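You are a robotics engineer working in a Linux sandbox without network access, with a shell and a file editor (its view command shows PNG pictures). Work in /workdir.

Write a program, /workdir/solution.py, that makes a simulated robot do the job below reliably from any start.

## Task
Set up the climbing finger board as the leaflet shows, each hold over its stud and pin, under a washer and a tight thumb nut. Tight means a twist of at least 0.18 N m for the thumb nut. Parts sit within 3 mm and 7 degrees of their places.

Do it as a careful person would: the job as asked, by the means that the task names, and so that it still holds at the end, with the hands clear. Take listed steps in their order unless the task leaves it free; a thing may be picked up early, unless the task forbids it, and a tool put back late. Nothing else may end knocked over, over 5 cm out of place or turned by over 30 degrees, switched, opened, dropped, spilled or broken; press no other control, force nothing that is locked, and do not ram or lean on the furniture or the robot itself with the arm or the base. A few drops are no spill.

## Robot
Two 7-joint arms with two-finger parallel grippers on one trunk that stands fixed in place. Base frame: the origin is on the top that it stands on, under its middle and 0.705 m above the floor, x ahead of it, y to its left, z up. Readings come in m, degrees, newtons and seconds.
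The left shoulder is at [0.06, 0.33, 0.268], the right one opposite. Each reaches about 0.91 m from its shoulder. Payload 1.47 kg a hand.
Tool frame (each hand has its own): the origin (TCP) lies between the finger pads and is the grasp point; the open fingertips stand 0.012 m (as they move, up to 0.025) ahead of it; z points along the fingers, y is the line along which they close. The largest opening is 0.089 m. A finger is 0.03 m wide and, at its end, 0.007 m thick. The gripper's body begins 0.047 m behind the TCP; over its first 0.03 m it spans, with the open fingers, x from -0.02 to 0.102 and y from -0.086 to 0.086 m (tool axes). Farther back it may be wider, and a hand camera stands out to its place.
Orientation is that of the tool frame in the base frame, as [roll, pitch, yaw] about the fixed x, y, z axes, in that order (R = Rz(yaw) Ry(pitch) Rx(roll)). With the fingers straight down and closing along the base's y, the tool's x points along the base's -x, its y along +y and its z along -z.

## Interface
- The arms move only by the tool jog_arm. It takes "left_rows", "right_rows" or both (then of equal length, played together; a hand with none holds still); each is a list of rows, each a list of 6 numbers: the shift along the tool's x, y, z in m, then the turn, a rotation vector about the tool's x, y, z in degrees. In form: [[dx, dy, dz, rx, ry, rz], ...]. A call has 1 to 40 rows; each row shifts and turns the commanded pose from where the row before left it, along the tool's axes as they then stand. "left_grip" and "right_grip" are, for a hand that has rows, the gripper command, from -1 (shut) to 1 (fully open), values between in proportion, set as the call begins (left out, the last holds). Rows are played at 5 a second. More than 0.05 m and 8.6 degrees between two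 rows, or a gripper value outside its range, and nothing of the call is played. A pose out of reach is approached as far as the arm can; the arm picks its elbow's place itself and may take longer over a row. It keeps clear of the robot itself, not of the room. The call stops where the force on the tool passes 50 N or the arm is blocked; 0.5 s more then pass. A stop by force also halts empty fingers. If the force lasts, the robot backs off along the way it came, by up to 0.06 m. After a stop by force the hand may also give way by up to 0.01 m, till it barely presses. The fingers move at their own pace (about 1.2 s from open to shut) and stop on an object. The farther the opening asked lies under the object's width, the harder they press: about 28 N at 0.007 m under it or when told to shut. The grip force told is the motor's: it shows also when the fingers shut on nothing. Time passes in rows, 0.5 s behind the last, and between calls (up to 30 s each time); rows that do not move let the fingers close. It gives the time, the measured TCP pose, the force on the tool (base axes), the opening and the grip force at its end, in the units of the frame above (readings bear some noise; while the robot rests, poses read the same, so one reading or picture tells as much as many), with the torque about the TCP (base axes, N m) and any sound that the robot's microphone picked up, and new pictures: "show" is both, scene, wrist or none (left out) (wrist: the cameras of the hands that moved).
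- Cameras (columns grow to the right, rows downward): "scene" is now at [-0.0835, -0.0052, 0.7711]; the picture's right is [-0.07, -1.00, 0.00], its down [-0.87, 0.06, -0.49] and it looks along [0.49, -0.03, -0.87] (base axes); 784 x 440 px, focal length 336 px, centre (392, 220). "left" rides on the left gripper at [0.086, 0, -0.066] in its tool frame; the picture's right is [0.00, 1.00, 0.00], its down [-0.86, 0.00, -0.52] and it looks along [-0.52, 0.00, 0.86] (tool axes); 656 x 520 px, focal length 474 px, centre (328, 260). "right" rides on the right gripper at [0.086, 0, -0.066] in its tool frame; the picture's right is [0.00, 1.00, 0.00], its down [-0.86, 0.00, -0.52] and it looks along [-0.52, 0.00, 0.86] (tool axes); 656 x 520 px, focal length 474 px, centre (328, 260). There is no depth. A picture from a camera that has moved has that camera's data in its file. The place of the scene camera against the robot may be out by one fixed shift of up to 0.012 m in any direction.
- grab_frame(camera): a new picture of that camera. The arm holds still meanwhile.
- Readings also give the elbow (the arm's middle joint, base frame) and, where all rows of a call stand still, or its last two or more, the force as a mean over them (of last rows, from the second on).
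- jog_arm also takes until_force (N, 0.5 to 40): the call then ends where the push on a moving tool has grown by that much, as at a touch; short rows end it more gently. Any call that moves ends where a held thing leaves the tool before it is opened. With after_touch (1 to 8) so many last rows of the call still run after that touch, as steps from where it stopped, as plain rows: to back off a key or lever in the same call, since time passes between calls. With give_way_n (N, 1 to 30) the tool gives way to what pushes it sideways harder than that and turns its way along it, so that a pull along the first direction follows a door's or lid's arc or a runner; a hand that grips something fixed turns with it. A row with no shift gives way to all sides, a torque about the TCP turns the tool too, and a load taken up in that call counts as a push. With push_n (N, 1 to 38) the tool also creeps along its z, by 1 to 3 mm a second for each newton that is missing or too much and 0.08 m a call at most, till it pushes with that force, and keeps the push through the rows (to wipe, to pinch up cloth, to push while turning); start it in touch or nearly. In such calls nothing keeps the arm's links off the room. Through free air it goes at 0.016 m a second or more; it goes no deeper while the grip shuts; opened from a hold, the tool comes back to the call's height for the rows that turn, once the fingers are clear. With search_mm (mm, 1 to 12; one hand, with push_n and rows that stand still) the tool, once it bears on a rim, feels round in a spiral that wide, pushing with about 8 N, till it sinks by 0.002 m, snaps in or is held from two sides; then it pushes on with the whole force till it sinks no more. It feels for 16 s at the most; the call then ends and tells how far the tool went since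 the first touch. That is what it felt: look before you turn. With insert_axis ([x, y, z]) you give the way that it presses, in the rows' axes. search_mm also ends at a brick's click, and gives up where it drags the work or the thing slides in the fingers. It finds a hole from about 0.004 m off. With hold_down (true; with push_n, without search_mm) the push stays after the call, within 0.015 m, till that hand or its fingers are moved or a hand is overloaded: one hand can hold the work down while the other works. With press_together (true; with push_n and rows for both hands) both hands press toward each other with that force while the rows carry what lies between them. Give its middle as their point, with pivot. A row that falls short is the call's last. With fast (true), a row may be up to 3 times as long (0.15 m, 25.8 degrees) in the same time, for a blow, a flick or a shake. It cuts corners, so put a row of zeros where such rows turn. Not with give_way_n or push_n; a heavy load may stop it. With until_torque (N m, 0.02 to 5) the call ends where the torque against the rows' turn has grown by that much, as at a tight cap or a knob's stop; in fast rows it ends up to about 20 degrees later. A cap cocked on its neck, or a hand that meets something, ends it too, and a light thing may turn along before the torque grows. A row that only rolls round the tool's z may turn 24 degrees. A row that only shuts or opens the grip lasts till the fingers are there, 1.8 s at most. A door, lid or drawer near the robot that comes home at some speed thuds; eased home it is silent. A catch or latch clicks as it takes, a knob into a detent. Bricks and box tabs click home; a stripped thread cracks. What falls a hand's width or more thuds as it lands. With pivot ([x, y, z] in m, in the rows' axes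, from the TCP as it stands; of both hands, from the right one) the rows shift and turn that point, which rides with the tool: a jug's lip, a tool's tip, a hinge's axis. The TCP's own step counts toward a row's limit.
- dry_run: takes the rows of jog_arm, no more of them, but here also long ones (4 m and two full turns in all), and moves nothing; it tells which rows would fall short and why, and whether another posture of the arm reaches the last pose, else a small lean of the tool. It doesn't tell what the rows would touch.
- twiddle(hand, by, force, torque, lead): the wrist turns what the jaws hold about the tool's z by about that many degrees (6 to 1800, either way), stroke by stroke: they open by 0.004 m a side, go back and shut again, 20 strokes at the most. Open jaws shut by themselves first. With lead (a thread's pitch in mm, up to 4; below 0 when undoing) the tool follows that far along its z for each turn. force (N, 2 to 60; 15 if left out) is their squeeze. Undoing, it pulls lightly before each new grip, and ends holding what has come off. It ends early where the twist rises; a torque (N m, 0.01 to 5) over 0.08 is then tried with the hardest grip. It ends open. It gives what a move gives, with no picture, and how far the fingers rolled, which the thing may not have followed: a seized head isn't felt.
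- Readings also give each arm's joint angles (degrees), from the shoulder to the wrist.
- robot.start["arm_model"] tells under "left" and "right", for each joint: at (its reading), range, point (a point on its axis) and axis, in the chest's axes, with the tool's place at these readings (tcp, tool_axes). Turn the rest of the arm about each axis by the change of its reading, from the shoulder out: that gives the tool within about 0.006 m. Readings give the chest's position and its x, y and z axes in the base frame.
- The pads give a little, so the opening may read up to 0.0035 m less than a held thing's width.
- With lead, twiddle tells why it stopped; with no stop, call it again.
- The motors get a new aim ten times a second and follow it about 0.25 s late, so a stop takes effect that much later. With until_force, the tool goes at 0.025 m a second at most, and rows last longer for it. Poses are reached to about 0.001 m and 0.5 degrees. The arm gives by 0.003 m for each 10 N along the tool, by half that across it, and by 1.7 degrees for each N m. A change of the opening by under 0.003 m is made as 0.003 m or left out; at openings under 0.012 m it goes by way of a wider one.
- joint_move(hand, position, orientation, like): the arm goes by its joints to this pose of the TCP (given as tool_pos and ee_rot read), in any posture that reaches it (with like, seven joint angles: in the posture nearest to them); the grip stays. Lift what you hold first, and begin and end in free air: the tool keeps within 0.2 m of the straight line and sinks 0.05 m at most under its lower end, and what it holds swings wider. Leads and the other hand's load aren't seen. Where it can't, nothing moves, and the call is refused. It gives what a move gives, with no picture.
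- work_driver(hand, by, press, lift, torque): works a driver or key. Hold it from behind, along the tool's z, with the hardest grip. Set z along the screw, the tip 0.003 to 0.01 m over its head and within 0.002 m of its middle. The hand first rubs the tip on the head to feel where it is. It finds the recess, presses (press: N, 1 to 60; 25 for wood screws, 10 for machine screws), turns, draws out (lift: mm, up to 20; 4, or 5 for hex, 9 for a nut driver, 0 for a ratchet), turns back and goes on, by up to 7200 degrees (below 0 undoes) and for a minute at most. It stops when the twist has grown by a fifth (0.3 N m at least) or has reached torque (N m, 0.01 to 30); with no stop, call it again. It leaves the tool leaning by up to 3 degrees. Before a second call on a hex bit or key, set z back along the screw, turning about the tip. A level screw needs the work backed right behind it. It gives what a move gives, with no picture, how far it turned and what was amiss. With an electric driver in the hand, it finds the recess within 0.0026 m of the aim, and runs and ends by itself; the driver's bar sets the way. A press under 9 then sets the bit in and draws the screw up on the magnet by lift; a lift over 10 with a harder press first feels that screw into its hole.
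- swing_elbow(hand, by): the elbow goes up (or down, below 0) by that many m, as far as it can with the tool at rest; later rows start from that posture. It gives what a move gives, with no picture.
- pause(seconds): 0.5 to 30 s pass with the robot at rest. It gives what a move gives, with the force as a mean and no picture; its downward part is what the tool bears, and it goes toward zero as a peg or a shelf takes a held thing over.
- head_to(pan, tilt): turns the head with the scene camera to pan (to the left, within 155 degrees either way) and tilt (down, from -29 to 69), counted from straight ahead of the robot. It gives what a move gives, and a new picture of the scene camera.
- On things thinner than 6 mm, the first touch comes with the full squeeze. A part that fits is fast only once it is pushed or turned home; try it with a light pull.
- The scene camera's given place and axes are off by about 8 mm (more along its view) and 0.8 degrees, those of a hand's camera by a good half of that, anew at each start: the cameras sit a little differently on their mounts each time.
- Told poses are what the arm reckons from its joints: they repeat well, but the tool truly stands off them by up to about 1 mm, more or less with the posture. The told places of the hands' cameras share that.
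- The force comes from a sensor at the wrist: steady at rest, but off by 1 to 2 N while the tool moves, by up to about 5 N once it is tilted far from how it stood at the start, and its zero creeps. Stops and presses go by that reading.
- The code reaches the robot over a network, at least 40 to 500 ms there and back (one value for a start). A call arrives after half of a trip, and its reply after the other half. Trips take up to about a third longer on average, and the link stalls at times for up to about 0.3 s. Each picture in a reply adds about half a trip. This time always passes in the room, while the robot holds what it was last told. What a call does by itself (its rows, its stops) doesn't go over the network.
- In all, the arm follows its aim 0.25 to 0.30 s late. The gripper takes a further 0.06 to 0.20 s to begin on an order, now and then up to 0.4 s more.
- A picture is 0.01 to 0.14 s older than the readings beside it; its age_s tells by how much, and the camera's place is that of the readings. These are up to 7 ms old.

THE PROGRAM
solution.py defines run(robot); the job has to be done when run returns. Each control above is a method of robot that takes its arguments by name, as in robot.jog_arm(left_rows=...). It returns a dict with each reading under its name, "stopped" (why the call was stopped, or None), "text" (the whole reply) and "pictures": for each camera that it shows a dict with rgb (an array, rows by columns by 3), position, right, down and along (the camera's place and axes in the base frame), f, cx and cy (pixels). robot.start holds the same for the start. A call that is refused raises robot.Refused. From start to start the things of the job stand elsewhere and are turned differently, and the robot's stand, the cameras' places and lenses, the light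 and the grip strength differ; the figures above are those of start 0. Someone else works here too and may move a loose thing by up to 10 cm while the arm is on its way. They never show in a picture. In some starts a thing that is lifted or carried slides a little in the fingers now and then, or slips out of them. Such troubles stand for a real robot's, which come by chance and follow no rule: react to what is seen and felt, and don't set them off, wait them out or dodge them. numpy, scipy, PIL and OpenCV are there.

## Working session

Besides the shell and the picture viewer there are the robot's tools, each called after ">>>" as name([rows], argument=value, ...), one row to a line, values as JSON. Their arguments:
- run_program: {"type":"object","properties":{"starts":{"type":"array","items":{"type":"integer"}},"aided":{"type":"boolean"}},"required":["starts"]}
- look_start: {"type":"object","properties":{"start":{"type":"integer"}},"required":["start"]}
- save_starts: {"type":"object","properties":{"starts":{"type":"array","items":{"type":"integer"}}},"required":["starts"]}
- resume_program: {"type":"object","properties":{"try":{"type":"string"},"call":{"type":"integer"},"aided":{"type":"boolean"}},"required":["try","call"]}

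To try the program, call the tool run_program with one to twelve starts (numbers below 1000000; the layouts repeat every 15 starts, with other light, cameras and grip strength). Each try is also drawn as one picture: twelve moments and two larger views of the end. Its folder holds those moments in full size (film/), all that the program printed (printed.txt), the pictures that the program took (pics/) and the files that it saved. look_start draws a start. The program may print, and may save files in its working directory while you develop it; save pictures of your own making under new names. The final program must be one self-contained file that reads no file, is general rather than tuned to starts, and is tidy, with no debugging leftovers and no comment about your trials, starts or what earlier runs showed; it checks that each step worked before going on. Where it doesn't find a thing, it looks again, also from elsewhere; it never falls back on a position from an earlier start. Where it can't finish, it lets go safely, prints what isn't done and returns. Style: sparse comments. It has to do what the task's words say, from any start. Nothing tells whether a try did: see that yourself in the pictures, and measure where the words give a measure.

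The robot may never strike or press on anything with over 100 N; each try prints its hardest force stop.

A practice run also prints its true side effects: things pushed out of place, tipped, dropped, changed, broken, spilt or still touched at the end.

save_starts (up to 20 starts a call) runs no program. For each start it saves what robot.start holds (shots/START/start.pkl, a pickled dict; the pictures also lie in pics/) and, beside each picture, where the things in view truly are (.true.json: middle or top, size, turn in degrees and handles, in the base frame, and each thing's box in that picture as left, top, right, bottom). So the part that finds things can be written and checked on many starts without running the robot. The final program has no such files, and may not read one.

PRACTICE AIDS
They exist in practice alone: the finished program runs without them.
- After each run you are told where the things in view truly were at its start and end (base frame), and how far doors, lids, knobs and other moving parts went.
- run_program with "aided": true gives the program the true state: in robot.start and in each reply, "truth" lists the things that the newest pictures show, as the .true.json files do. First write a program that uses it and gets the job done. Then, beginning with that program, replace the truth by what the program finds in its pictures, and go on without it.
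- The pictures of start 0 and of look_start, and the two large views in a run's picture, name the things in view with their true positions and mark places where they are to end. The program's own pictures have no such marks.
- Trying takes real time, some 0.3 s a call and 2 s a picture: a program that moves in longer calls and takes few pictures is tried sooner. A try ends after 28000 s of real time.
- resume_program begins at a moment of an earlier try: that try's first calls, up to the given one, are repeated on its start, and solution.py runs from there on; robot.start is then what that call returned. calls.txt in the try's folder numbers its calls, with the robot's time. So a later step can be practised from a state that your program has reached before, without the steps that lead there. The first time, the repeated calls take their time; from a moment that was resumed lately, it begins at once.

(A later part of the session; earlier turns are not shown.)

```bash
cd /workdir && cat src/d_view.py src/e0_fit.py
```

```text
# ---------------------------------------------------------------- pictures

CAMERA_TILT = 31.14
MOUNT = pose(turn(1, -CAMERA_TILT) @ turn(2, 90), (0.0863, 0, -0.0663))

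# Middle and half width of the hue in degrees, then the range of the saturation.
COLOURS = {"red": (1, 11, 0.38, 1.2), "yellow": (49, 11, 0.45, 1.2), "green": (130, 32, 0.3, 1.2),
           "blue": (216, 18, 0.4, 1.2), "purple": (267, 22, 0.25, 1.2), "dark": (17, 14, 0.22, 0.55)}
VIVID = set(COLOURS) - {"dark"}


def ramp(x, low, high):
    return np.clip((x - low) / (high - low), 0, 1)


def finger_bodies(opening):
    """The two fingers as convex pieces in the tool's frame."""
    tip, pad = tip_reach(opening) / MM, opening / 2 / MM
    pieces = [block((-16, 16), (pad, pad + 6), (tip - 38, tip)),
              block((-8, 8), (pad, pad + 12), (tip - 38, tip - 10)),
              np.vstack([block((-16, 16), (pad + 4, pad + 18), (tip - 38,)), block((-16, 16), (12, 28), (-75,))]),
              np.vstack([block((-9, 9), (pad + 4, pad + 18), (tip - 38,)),
                         block((-9, 9), (pad + 20, pad + 34), (tip - 61,))])]
    return pieces + [piece * [1, -1, 1] for piece in pieces]


class View:
    """One picture of a hand camera."""

    def __init__(self, picture, arm):
        self.rgb = np.ascontiguousarray(picture["rgb"][:, :, :3])
        self.f, self.centre = picture["f"], np.array([picture["cx"], picture["cy"]]) - 0.5
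        axes = Rotation.from_matrix(np.c_[picture["right"], picture["down"], picture["along"]]).as_matrix()
        self.tool = pose(axes, picture["position"]) @ inv(MOUNT)
        self.arm, self.opening = arm, arm.opening
        self.smooth = cv2.GaussianBlur(self.rgb.astype(np.float32), (0, 0), 0.7)
        self.maps = {}
        self.covered = None

    @property
    def camera(self):
        return self.tool @ self.arm.mount

    @property
    def eye(self):
        return self.camera[:3, 3]

    def project(self, points):
        p = apply(inv(self.camera), points)
        return self.centre + self.f * p[..., :2] / np.maximum(p[..., 2:], 0.005)

    def rays(self, pixels):
        flat = (np.asarray(pixels, float) - self.centre) / self.f
        return unit(np.concatenate([flat, np.ones_like(flat[..., :1])], -1) @ self.camera[:3, :3].T)

    def drop(self, pixels, z):
        """Where the pixels' rays meet the level z."""
        rays = self.rays(pixels)
        return self.eye + rays * (z - self.eye[2]) / np.minimum(rays[..., 2:], -0.05)

    def scale(self, point):
        """Pixels to the metre at a point."""
        return self.f / max(apply(inv(self.camera), point)[2], 0.03)

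    def paint(self, bodies, T, grow=0):
        mask = np.zeros(self.rgb.shape[:2], np.uint8)
        for body in bodies:
            pixels = np.clip(self.project(apply(T, body)), -3000, 3000)
            cv2.fillConvexPoly(mask, cv2.convexHull(np.round(pixels * 8).astype(np.int32)), 1, shift=3)
        return cv2.dilate(mask, np.ones((2 * grow + 1,) * 2, np.uint8)) > 0

    def cover(self, bodies=(), T=np.eye(4), grow=3):
        """Leaves out what the fingers and the given bodies hide."""
        if self.covered is None:
            self.covered = self.paint(finger_bodies(self.opening), self.tool, 6 if self.arm.calibrated else 45)
        if len(bodies):
            self.covered = self.covered | self.paint(bodies, T, grow)
        return self.covered

    def sample(self, image, pixels):
        grid = np.asarray(pixels, np.float32).reshape(len(pixels), -1, 2)
        values = cv2.remap(image, grid[..., 0], grid[..., 1], cv2.INTER_LINEAR, borderMode=cv2.BORDER_REPLICATE)
        return values.reshape(np.shape(pixels)[:-1] + image.shape[2:])

    def flattened(self, plane, low, high, step=MM):
        """The picture laid on the x-y plane of a frame between two corners, and which pixels of it were seen."""
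        x, y = np.meshgrid(np.arange(low[0], high[0], step), np.arange(low[1], high[1], step))
        pixels = self.project(apply(plane, np.stack([x, y, 0 * x], -1)))
        return self.sample(self.smooth, pixels), self.shows(pixels)

    def shows(self, pixels, border=3):
        h, w = self.rgb.shape[:2]
        x, y = np.moveaxis(np.round(np.clip(pixels, -1, 9999)).astype(int), -1, 0)
        inside = (x >= border) & (x < w - border) & (y >= border) & (y < h - border)
        return inside & ~self.cover()[np.clip(y, 0, h - 1), np.clip(x, 0, w - 1)]

    def sees(self, points, border=3):
        """Which points are in the picture and not behind the board."""
        seen = self.shows(self.project(points), border)
        if self.arm.board is not None:
            p, eye = (apply(inv(self.arm.board), each) for each in (points, self.eye))
            crossing = p + (eye - p) * (BOARD_TOP - p[..., 2:]) / (eye[2] - p[..., 2:])
            over = (np.abs(crossing[..., :2]) < BOARD.points[:, :2].max(0) + MM).all(-1)
            seen = seen & ~(over & (p[..., 2] < BOARD_TOP - 3 * MM))
        return seen

    def likeness(self, colour):
        """From 0 to 1, how much each pixel has that colour."""
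        if colour not in self.maps:
            hue, saturation, value = cv2.split(cv2.cvtColor(self.smooth / 255, cv2.COLOR_RGB2HSV))
            bright = np.percentile(value[::4, ::4], 70)
            if colour in COLOURS:
                middle, half, low, high = COLOURS[colour]
                like = (ramp(np.abs(wrapped(hue - middle)), half + 3, half - 3) * ramp(value, 0.04, 0.08)
                        * ramp(saturation, low - 0.06, low + 0.06) * ramp(saturation, high + 0.06, high - 0.06))
            elif colour == "black":
                like = ramp(value / bright, 0.58, 0.4) * ramp((saturation - 0.25) * value, 0.04, 0.01)
            else:
                like = ramp(value / bright, 0.6, 1.0) * ramp(saturation, 0.3, 0.15)
            self.maps[colour] = like.astype(np.float32)
        return self.maps[colour]

    def find_edges(self, pixels, normals, reach, inside):
        """Offset along each normal to the likeliest edge, and how distinct that edge is."""
        steps = np.arange(-reach - 2, reach + 2.1, 0.5)
        lines = pixels[:, None] + normals[:, None] * steps[:, None]
        colours = self.sample(self.smooth, lines)
        slope = colours[:, 2:] - colours[:, :-2]
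        light = ndimage.maximum_filter1d(colours.mean(2), 9, axis=1)[:, 1:-1] + 25
        rise = np.maximum(slope.mean(2), 0) if inside in ("hole", "post") else np.sqrt((slope ** 2).mean(2))
        peak = (rise[:, 1:-1] >= rise[:, :-2]) & (rise[:, 1:-1] > rise[:, 2:])
        distinct = (rise / light)[:, 2:-2] * peak[:, 1:-1]
        if inside not in ("hole", "post", "any"):
            like = self.sample(self.likeness(inside), lines)
            distinct = distinct * (0.05 + 0.95 * like[:, :-6] * (1 - 0.85 * like[:, 6:]))
        offsets = steps[3:-3]
        k = (np.sqrt(np.minimum(distinct, 0.3)) / (1 + (offsets / reach) ** 2)).argmax(1)
        i = np.arange(len(k))
        a, b, c = rise[i, k + 1], rise[i, k + 2], rise[i, k + 3]
        return offsets[k] + 0.25 * (a - c) / np.minimum(a - 2 * b + c, -1e-6), ramp(distinct[i, k], 0.012, 0.04)


# ---------------------------------------------------------------- fitting shapes to pictures

LOOSE = (20, 20, 20, 40, 40, 40)    # doubts about a pose: shifts in mm, then turns in degrees


@dataclass(eq=False)
class Fit:
    shape: Shape
    pose: np.ndarray
    score: float    # the share of the edges in view that were found where they belong
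    seen: float    # the share of the edges that were in view
    holes: float    # the score of the holes' rims alone

    @property
    def merit(self):
        return self.score + 0.5 * self.holes

    @property
    def convincing(self):
        return self.score > 0.55 and (self.shape.round or self.holes > 0.45)


def doubt_weights(doubts):
    return 1 / np.r_[np.array(doubts[:3]) * MM, np.radians(doubts[3:])]


def match_edges(shape, T, view, reach):
    """For each edge point in view: its place, the change of its pixel offset per metre, that offset, its weight,
    whether it is of a hole, and whether the part's colour ends near it."""
    camera = view.camera
    spacing = max(3, reach / 2) / view.scale(apply(T, shape.middle))
    groups = shape.edges(apply(inv(T), view.eye), spacing)
    found, total = [np.zeros((0, 10))], sum(len(group[0]) for group in groups)
    for inside in {group[2] for group in groups}:
        P = apply(T, np.vstack([group[0] for group in groups if group[2] == inside]))
        N = np.vstack([group[1] for group in groups if group[2] == inside]) @ T[:3, :3].T
        pixels, depth = view.project(P), (P - view.eye) @ camera[:3, 2]
        shown = view.sees(P) & (depth > 0.03)
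        if shown.any():
            P, N, pixels, across = P[shown], N[shown], pixels[shown], N[shown] @ camera[:3, :2]
            offset, weight = view.find_edges(pixels, unit(across), reach, inside)
            ends = np.zeros(len(P))
            if inside in VIVID:
                within, beyond = (view.sample(view.likeness(inside), pixels + unit(across) * k) for k in (-5, 2))
                ends = within * (1 - beyond)
            gain = N * (view.f / depth[shown] / np.linalg.norm(across, axis=1))[:, None]
            found.append(np.c_[P, gain, offset, weight, np.full(len(P), inside == "hole"), ends])
    return np.vstack(found), total


def fit(shape, T, views, doubts=LOOSE, axes=np.eye(3), reaches=(10, 6, 4, 2.5, 2), calibrate=False):
    """Lays a shape's edges on those of the pictures. Each picture may be a little off its told place.

    With calibrate, the mount of the camera that took them is found as well.
    """
    first, arm = T, views[0].arm
    count = 14 + 3 * len(views)    # pose, mount, bloom of outlines and of holes, shifts of the pictures
    prior = np.diag(np.r_[doubt_weights(doubts), doubt_weights((5, 5, 5, 0.6, 0.6, 0.6)) * (1 if calibrate else 1e4),
                          1 / 0.25, 1 / 0.25, np.full(count - 14, 1 / (0.3 * MM if len(views) > 1 else 1e-6))])
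    prior[:6, :6] = prior[:6, :6] @ np.kron(np.eye(2), axes.T)
    for reach in reaches:
        centre = apply(T, shape.middle)
        J, matches, total = [], [], 0
        for k, view in enumerate(views):
            found, size = match_edges(shape, T, view, reach)
            P, gain = found[:, :3], found[:, 3:6]
            rows = np.zeros((len(found), count))
            rows[:, :6] = np.c_[gain, np.cross(P - centre, gain)]
            rows[:, 6:12] = -np.c_[gain @ view.tool[:3, :3], np.cross(P - view.eye, gain) @ view.tool[:3, :3]]
            rows[:, 12:14] = np.c_[1 - found[:, 8], found[:, 8]]
            rows[:, 14 + 3 * k:17 + 3 * k] = gain
            J.append(rows)
            matches.append(found)
            total += size if len(found) else 0
        J, (offset, weight, hole, ends) = np.vstack(J), np.vstack(matches)[:, 6:].T
        if len(J) < 12:
            return Fit(shape, T, 0.0, 0.0, 0.0)
        astray = np.r_[centre - apply(first, shape.middle), rotvec(T[:3, :3] @ first[:3, :3].T),
                       arm.mount[:3, 3] - MOUNT[:3, 3], rotvec(arm.mount[:3, :3] @ MOUNT[:3, :3].T),
                       np.zeros(count - 12)]
        astray[6:12] *= calibrate
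        x, stiffness = np.zeros(count), prior.T @ prior
        for width in np.array([4, 2, 1, 1]) * max(reach / 4, 0.6):
            w = weight / (1 + ((offset - J @ x) / width) ** 2) ** 2 / max(reach / 2, 1) ** 2
            x = np.linalg.solve(J.T @ (J * w[:, None]) + stiffness, J.T @ (w * offset) - stiffness @ astray)
        T = nudged(T @ pose(p=shape.middle), x[:6]) @ pose(p=-shape.middle)
        if calibrate:
            arm.mount = nudged(arm.mount, x[6:12])
    good = np.maximum(weight * ramp(np.abs(offset - J @ x), 1.4, 0.7), 0.6 * ends)
    return Fit(shape, T, good.mean(), len(good) / total, (good @ hole + 4 * good.mean()) / (hole.sum() + 4))
```

```bash
cd /workdir && cat src/e1_find.py src/f_room.py
```

```text
# ---------------------------------------------------------------- finding things

LEVELS = np.array([0, 9, 26]) * MM    # table, tray or mat, board
FLAT = (20, 20, 1, 0.2, 0.2, 20)
WIDE_REACHES = (16, 12, 8, 5, 3, 2)


def from_above(view, z):
    """The picture laid on the level z at one pixel to the mm, which pixels were seen, and its corner."""
    h, w = view.rgb.shape[:2]
    corners = np.clip(view.drop([(0, 0), (w, 0), (0, h), (w, h)], z), view.eye - 0.4, view.eye + 0.4)
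    low, high = corners.min(0), corners.max(0) + 0.02
    image, seen = view.flattened(flat_pose(0, 0, z), low, high)
    return image, seen, np.r_[low[:2], z]


def peaks(response, seen, radius, least, corner):
    clear = cv2.erode(seen.astype(np.uint8), np.ones((2 * radius + 1,) * 2, np.uint8)) > 0
    y, x = np.nonzero((response == ndimage.maximum_filter(response, 2 * radius + 1)) & (response > least) & clear)
    order = np.argsort(-response[y, x])
    return (corner + np.c_[x, y, 0 * x] * MM)[order]


def kernel_grid(radius):
    x, y = np.meshgrid(*[np.arange(-radius, radius + 1)] * 2)
    return np.hypot(x, y), np.arctan2(y, x)


def dark_discs(view, z, radius):
    """Middles of the discs on the level z that are darker than all sides around them."""
    image, seen, corner = from_above(view, z)
    light = np.log(image.mean(2) + 15)
    r, angle = kernel_grid(int(1.25 * radius + 4))
    mean = lambda mask: cv2.filter2D(light, -1, mask / mask.sum())
    ring = (r > radius + 1) & (r < 1.25 * radius + 4)
    around = np.min([mean(ring & (np.cos(angle - a) > 0.6)) for a in np.arange(6) * np.pi / 3], 0)
    return peaks(around - mean(r < radius), seen, radius, 0.15, corner)


def washer_rings(view, z):
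    """Middles of the places on the level z with round edges of a washer's two sizes."""
    image, seen, corner = from_above(view, z)
    light = np.log(image.mean(2) + 15)
    gx, gy = (cv2.Sobel(light, -1, *order) / 8 for order in ((1, 0), (0, 1)))
    size = gx ** 2 + gy ** 2 + 0.015 ** 2
    r, angle = kernel_grid(14)
    roundness = []
    for radius in (11, 5):
        ring = np.exp(-((r - radius) / 1.2) ** 2)
        roundness.append((cv2.filter2D((gx ** 2 - gy ** 2) / size, -1, ring * np.cos(2 * angle))
                          + cv2.filter2D(2 * gx * gy / size, -1, ring * np.sin(2 * angle))) / ring.sum())
    return peaks(np.minimum(*roundness) + 0.3 * np.maximum(*roundness), seen, 8, 0.45, corner)


def pairs(points, apart, tolerance):
    """Middle and heading of each two points that lie so far apart."""
    return [((a + b) / 2, heading(b - a)) for i, a in enumerate(points) for b in points[:i]
            if abs(np.linalg.norm(b - a) - apart) < tolerance]


def best_fit(shape, guesses, views, **options):
    fits = [fit(shape, T, views, **options) for T in guesses]
    return max(fits, key=lambda f: f.merit, default=None)


def refit(shape, T, views, doubts=LOOSE, reaches=(4, 2.5, 2)):
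    """Fits a loose part, and takes it to lie flat unless the pictures clearly say otherwise."""
    found = fit(shape, T, views, doubts, reaches=reaches)
    axis, middle = found.pose[:3, 2], apply(found.pose, shape.middle)
    if angle_between(axis, UP) < 20:
        level = pose(swing(axis, UP) @ found.pose[:3, :3], middle) @ pose(p=-shape.middle)
        flat = fit(shape, level, views, (*doubts[:3], 0.02, 0.02, doubts[5]), reaches=(4, 2.5, 2))
        if flat.merit > found.merit - (0.15 if shape is WASHER else 0.05):
            return flat
    return found


def find_board(view):
    spots = dark_discs(view, BOARD_TOP, 13)[:30]
    holes = np.array(PEG_HOLES) * MM
    guesses = []
    for middle, yaw in pairs(spots, 80 * MM, 6 * MM):
        for way in (yaw, yaw + 180):
            T = flat_pose(*middle[:2], 0, way) @ flat_pose(*-holes[1], 0)
            miss, k = cKDTree(spots[:, :2]).query(apply(T, np.c_[holes, np.zeros(6)])[:, :2])
            if (miss < 7 * MM).sum() >= 5:
                guesses.append(rigid_fit(holes[miss < 7 * MM], spots[k[miss < 7 * MM]])[0])
    found = best_fit(BOARD, guesses, [view], doubts=(10, 10, 8, 1, 1, 3), reaches=(8, 5, 3, 2))
    return found.pose if found and found.holes > 0.6 and found.score > 0.5 else None


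def find_panels(shape, views, count=4):
    """The likeliest places, best first, of a large shape whose level edges show as straight lines."""
    corners = shape.points[shape.points[:, 2] == (shape.height if shape is not LEAFLET else shape.points[:, 2].min())]
    sides = [(a, b) for a in corners for b in corners if np.count_nonzero(a != b) == 1]
    face = shape.points[shape.points[:, 2] > 0][[0, 1, 3, 2, 0]]
    border = np.vstack([np.linspace(a, b, 14)[1:-1] for a, b in zip(face, face[1:])])
    guesses, nearness = [], []
    for view in views:
        canvas = np.ones(view.rgb.shape[:2], np.uint8)
        for channel in (0, 2):
            lines = cv2.createLineSegmentDetector().detect(np.ascontiguousarray(view.rgb[:, :, channel]))[0]
            for ends in [] if lines is None else lines.reshape(-1, 2, 2):
                p, q = view.drop(ends, corners[0, 2])
                if np.linalg.norm(ends[1] - ends[0]) > 25:
                    cv2.line(canvas, *map(tuple, np.round(ends).astype(int)), 0)
                if 0.04 < np.linalg.norm(q - p) < 0.45:
                    for start, end in ((p, q), (q, p)):
                        guesses += [flat_pose(*start[:2], 0, heading(end - start) - heading(b - a))
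                                    @ flat_pose(*-a[:2], 0) for a, b in sides]
        nearness.append(ramp(cv2.distanceTransform(canvas, cv2.DIST_L2, 3), 8, 2).astype(np.float32))
    if not guesses:
        return []
    guesses = np.array(guesses)
    points = np.einsum("nij,kj->nki", guesses[:, :3, :3], border) + guesses[:, None, :3, 3]
    hits, tries = 0, 8
    for view, near in zip(views, nearness):
        pixels = view.project(points)
        shown = view.shows(pixels)
        hits = hits + (view.sample(near, pixels) * shown).reshape(-1, 4, 12).sum(2)
        tries = tries + shown.reshape(-1, 4, 12).sum(2)
    merit, middles, fits = np.sqrt(hits / tries).sum(1), points.mean(1), []
    for _ in range(count):
        k = merit.argmax()
        fits.append(fit(shape, guesses[k], views, (10, 10, 0.5, 0.02, 0.02, 3), reaches=(10, 6, 3, 2)))
        merit[np.linalg.norm(middles - middles[k], axis=1) < 0.015] = 0
    return sorted(fits, key=lambda f: -f.score)


def resting_turns(shape):
    """Ways in which a part may lie."""
    yaws = np.arange(0, 360, 15 if shape.size > 0.03 else 30)
    if shape is PEG:
        return [np.eye(3)] + [turn(2, yaw) @ turn(1, tilt) for tilt in (25, 50, 70, 90) for yaw in yaws]
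    if shape is NUT:
        return ([turn(1, tilt) @ turn(2, spin) for tilt in (0, 180) for spin in (0, 15)]
                + [turn(2, yaw) @ turn(1, tilt) for tilt in (20, 45, 90, 150) for yaw in yaws])
    rolls = (0, 90) if shape in RUNGS.values() else (0, 180)
    return [turn(2, yaw) @ turn(0, roll) for roll in rolls for yaw in yaws]


def colour_guesses(shape, view, pixel, views, count):
    """Poses at the pixel that put most of the part on its colour in all views, each unlike the others."""
    turns = np.array(resting_turns(shape))
    hull = shape.points[ConvexHull(shape.points).vertices] - shape.middle
    probes = hull[(hull / np.ptp(hull, axis=0) @ np.vstack([circle(1, 10) + UP * z for z in (-1, 1)]).T).argmax(0)]
    probes = np.einsum("nij,kj->nki", turns, np.vstack([0.92 * probes, 0.6 * probes[::2]]))
    heights = LEVELS[:, None] - (hull @ turns[:, 2].T).min(0)
    aside = np.vstack([np.zeros(3), circle(0.15 * shape.size, 6)])
    middles = view.drop(pixel, heights[..., None])[None] + aside[:, None, None]
    hits, tries = 0, 3
    for other in views:
        points = (middles[..., None, :] + probes).reshape(-1, probes.shape[1], 3)
        shown = other.sees(points)
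        hits = hits + (other.sample(other.likeness(shape.colour), other.project(points)) * shown).sum(1)
        tries = tries + shown.sum(1)
    merit = (hits / tries).reshape(-1, len(turns))
    middles, best, guesses = middles.reshape(-1, len(turns), 3), merit.max(0), []
    while len(guesses) < count and best.max() > max(0.45, merit.max() - 0.15):
        k = best.argmax()
        guesses.append(pose(turns[k], middles[merit[:, k].argmax(), k] - turns[k] @ shape.middle))
        alike = turns[:, :, 2] @ turns[k, :, 2] if shape.round else ((turns * turns[k]).sum((1, 2)) - 1) / 2
        best[(np.abs(alike) if shape is PEG else alike) > 0.8] = 0
    return guesses


def guesses_in(shape, view, views, known):
    """For each spot of the view that may be such a part and is not yet explained, the poses worth fitting."""
    def unexplained(point):
        pixel = view.project(point)
        return all(np.linalg.norm(view.project(apply(f.pose, shape.middle)) - pixel) > 0.012 * view.scale(point)
                   for f in known)

    if shape is WASHER:
        for point in filter(unexplained, washer_rings(view, 20 * MM)[:12]):
            yield [flat_pose(*view.drop(view.project(point), z + shape.height)[:2], z)
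                   for z in np.r_[LEVELS, 16 * MM, 48 * MM]]
        return
    if shape in RUNGS.values():
        spots = dark_discs(view, 30 * MM, 4)[:40]
        for middle, yaw in pairs(spots, 2 * DOWEL_OFFSET * MM, 5 * MM):
            if unexplained(middle) and view.sample(view.likeness(shape.colour), view.project([middle]))[0] > 0.3:
                yield [flat_pose(*view.drop(view.project(middle), z + shape.height)[:2], z, yaw) for z in LEVELS]
    mask = (view.likeness(shape.colour) > 0.5) & ~view.cover()
    for _ in range(2 if shape.round else 1):
        for f in known:
            mask &= ~view.paint(shape.bodies, f.pose, 4)
        blobs = cv2.morphologyEx(mask.astype(np.uint8), cv2.MORPH_OPEN, np.ones((5, 5), np.uint8))
        _, _, stats, pixels = cv2.connectedComponentsWithStats(blobs)
        before = len(known)
        for area, pixel in zip(stats[1:, cv2.CC_STAT_AREA], pixels[1:]):
            point = view.drop(pixel, 0.025)
            share = area / view.scale(point) ** 2 / (np.ptp(shape.points[:, :2], axis=0).prod())
            if 0.35 < share < (9 if shape is PEG else 2.5) and unexplained(point):
                yield colour_guesses(shape, view, pixel, views, 2 if shape is PEG else 5)
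        if len(known) == before:
            break


def find_parts(shape, views, others=()):
    """Fits, best first, of the parts of one kind that at least two views show, besides those at the other poses."""
    known = [Fit(shape, T, 9, 1, 1) for T in others]
    for view in views:
        for guesses in guesses_in(shape, view, views, known):
            if not guesses:
                continue
            middle = apply(guesses[0], shape.middle)
            showing = [v for v in views if v.shows(v.project(middle))]
            if len(showing) < 2:
                continue
            search = dict(doubts=(10, 10, 6, 15, 15, 20), reaches=(12, 8, 5, 3, 2))
            found = best_fit(shape, guesses, showing, **search)
            if not shape.reversible and found.score > 0.3 and found.merit < 1.3:
                turned = [found.pose @ shape.half_turn(axis) for axis in range(3)]
                found = best_fit(shape, [found.pose] + turned, showing, **search)
            upended = shape.reversible and found.pose[2, 2] < 0
            found = refit(shape, found.pose @ shape.half_turn(0) if upended else found.pose, showing)
            middle = apply(found.pose, shape.middle)
            twins = [f for f in known if np.linalg.norm(apply(f.pose, shape.middle) - middle) < 0.015]
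            if found.convincing and -3 * MM < apply(found.pose, shape.points)[:, 2].min() < 0.07:
                if all(found.merit > f.merit for f in twins):
                    known[:] = [f for f in known if f not in twins] + [found]
    return sorted(known[len(others):], key=lambda f: -f.merit)


# ---------------------------------------------------------------- obstacles

LEAFLET_SIDE = np.array([[-0.003, 0.0], [0.149, 0.265], [0.193, 0.0]])    # foot, top edge and heel
LEAFLET_HALF_WIDTH = 0.213
MAST = [((0, 0, 0), (0, 0, .07), .05), ((-.05, 0, .115), (.05, 0, .115), .035),
        ((0, 0, .11), (-.16, 0, .74), .03), ((-.16, 0, .78), (-.08, 0, .78), .11)]
ARM_FOOT = [post([(67, 0), (67, 14)], 0, 0), post([(49, 0), (49, 200)], 0, 0)]
CLUTTER_HEIGHT = 0.23
PARTS_HEIGHT = 0.085
COMPASS = turn(2, np.arange(0, 360, 22.5))[:, :2, 0]


def to_segment(points, a, b):
    t = np.clip((points - a) @ (b - a) / ((b - a) @ (b - a)), 0, 1)
    return np.linalg.norm(points - a - t[..., None] * (b - a), axis=-1)


class Solid:
    """A prism around a shape."""

    def __init__(self, shape, T):
        self.back = inv(T)
        self.walls = (shape.points[:, :2] @ COMPASS.T).max(0)
        self.low, self.high = shape.points[:, 2].min(), shape.height
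        points = apply(T, shape.points)
        self.box = points.min(0) - 0.005, points.max(0) + 0.005

    def beside(self, points):
        return (apply(self.back, points)[..., :2] @ COMPASS.T - self.walls).max(-1)

    def gap(self, points):
        z, side = points @ self.back[2, :3] + self.back[2, 3], self.beside(points)
        cap = np.maximum(z - self.high, self.low - z)
        return np.hypot(np.maximum(side, 0), np.maximum(cap, 0)) + np.minimum(np.maximum(side, cap), 0)


class Part:
    def __init__(self, shape, T):
        self.shape, self.placed, self.doubted = shape, False, False
        self.move(T)

    def move(self, T):
        self.pose, self.solid, self.middle = T, Solid(self.shape, T), apply(T, self.shape.middle)


class Room:
    """What is known of the bench. Until the leaflet is found, nothing under its height counts as free."""

    def __init__(self):
        self.leaflet = None
        self.slabs, self.posts, self.feet, self.parts = [], [], [], []

    def add_slab(self, shape, T):
        self.slabs.append(Solid(shape, T))
        self.posts += [Solid(post, T) for post in shape.posts]

    def clearance(self, points):
        """Distance to the camera mast and the leaflet's stand."""
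        gap = np.min([to_segment(points, np.array(a), np.array(b)) - r for a, b, r in MAST], 0)
        if self.leaflet is not None:
            p = apply(inv(self.leaflet), points)
            foot, top, heel = LEAFLET_SIDE
            side = np.minimum(to_segment(p[..., 1:], foot, top), to_segment(p[..., 1:], top, heel))
            side = np.where(p[..., 2] < np.interp(p[..., 1], *LEAFLET_SIDE.T), 0, side)
            gap = np.minimum(gap, np.hypot(side, np.maximum(np.abs(p[..., 0]) - LEAFLET_HALF_WIDTH, 0)))
        return gap

    def headroom(self, points):
        """Distance to the unknown things that may stand away from the board, the mat and the tray."""
        if self.leaflet is None:
            return points[..., 2] - LEAFLET_SIDE[1, 1]
        gap = points[..., 2] - CLUTTER_HEIGHT
        low = gap < 0.08
        inside = 0.14 - np.min([slab.beside(points[low]) for slab in self.slabs], 0)
        gap[low] = np.hypot(np.maximum(inside, 0), np.maximum(gap[low], 0))
        return gap

    def gap(self, points, solids, horizon):
        """Distance to the nearest of the solids, up to the horizon."""
        flat = points.reshape(-1, 3)
        gap, low, high = np.full(len(flat), horizon), flat.min(0) - horizon, flat.max(0) + horizon
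        for solid in solids:
            if (solid.box[0] < high).all() and (solid.box[1] > low).all():
                near = ((flat > solid.box[0] - horizon) & (flat < solid.box[1] + horizon)).all(1)
                gap[near] = np.minimum(gap[near], solid.gap(flat[near]))
        return gap.reshape(points.shape[:-1])

    def things(self, but=None):
        return self.posts + self.feet + [part.solid for part in self.parts if part is not but]

    def settled(self, shape, T):
        """T moved onto the surface that the part all but rests on."""
        points = apply(T, shape.points)
        gap = min(points[:, 2].min(), self.gap(points, self.slabs, 0.02).min())
        return shifted(T, -UP * gap) if abs(gap) < 2.5 * MM else T

    def bears(self, part):
        """Whether a part could be lying there: on something, and not inside anything."""
        points = apply(part.pose, np.vstack([part.shape.points, (part.shape.points + part.shape.middle) / 2]))
        others = [p.solid for p in self.parts if not p.doubted]
        under = min(points[:, 2].min(), self.gap(points, self.slabs + self.posts + others, 0.02).min())
        sunk = min(points[:, 2].min(), self.gap(points, self.slabs, 0.02).min())
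        return under < 5 * MM and sunk > -3 * MM and self.clearance(part.middle) > 4 * MM

    def hand_gaps(self, T, openings, but):
        """How far the hand stays from the surfaces under it and from the things around it."""
        points = apply(T, np.vstack([finger_points(round(w, 3)) for w in openings] + [BODY_POINTS]))
        low = points[points[:, 2] < 0.1]
        tall = self.clearance(points[::17]).min() - 2 * MM
        if tall < 0.02:
            tall = self.clearance(points[::2]).min() - 2 * MM
        if not len(low):
            return 0.02, tall
        return (min(low[:, 2].min(), self.gap(low, self.slabs, 0.01).min()),
                min(tall, self.gap(low, self.things(but), 0.01).min()))


def lattice(corners, spacing):
    """Points on the faces of a six-sided body, whose eight corners are given as by block."""
    c = corners.reshape(2, 2, 2, 3)
    counts = [int(np.linalg.norm(np.diff(c, axis=k), axis=-1).max() / spacing) + 2 for k in range(3)]
    a, b, d = (np.linspace((1, 0), (0, 1), n) for n in counts)
    shell = np.ones(counts, bool)
    shell[1:-1, 1:-1, 1:-1] = False
    return np.einsum("ai,bj,dk,ijkn->abdn", a, b, d, c)[shell]


@lru_cache(None)
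def finger_points(opening):
    return np.vstack([lattice(piece, 0.0045 if k % 4 < 2 else 0.009) for k, piece in enumerate(finger_bodies(opening))])


BODY_POINTS = np.vstack([lattice(piece, 0.011) for piece in (
    np.vstack([block((-22, 26), (-53, 53), (-45,)), block((-40, 38), (-50, 50), (-150,))]),
    block((-59, -30), (-17, 17), (-123, -79)),
    np.vstack([block((20, 35), (-6, 6), (-125,)), block((72, 92), (-6, 6), (-88,))]),
    block((-17, 17), (-16, 16), (-17, 17)) @ turn(1, CAMERA_TILT) + (0.092, 0, -0.078))])
```

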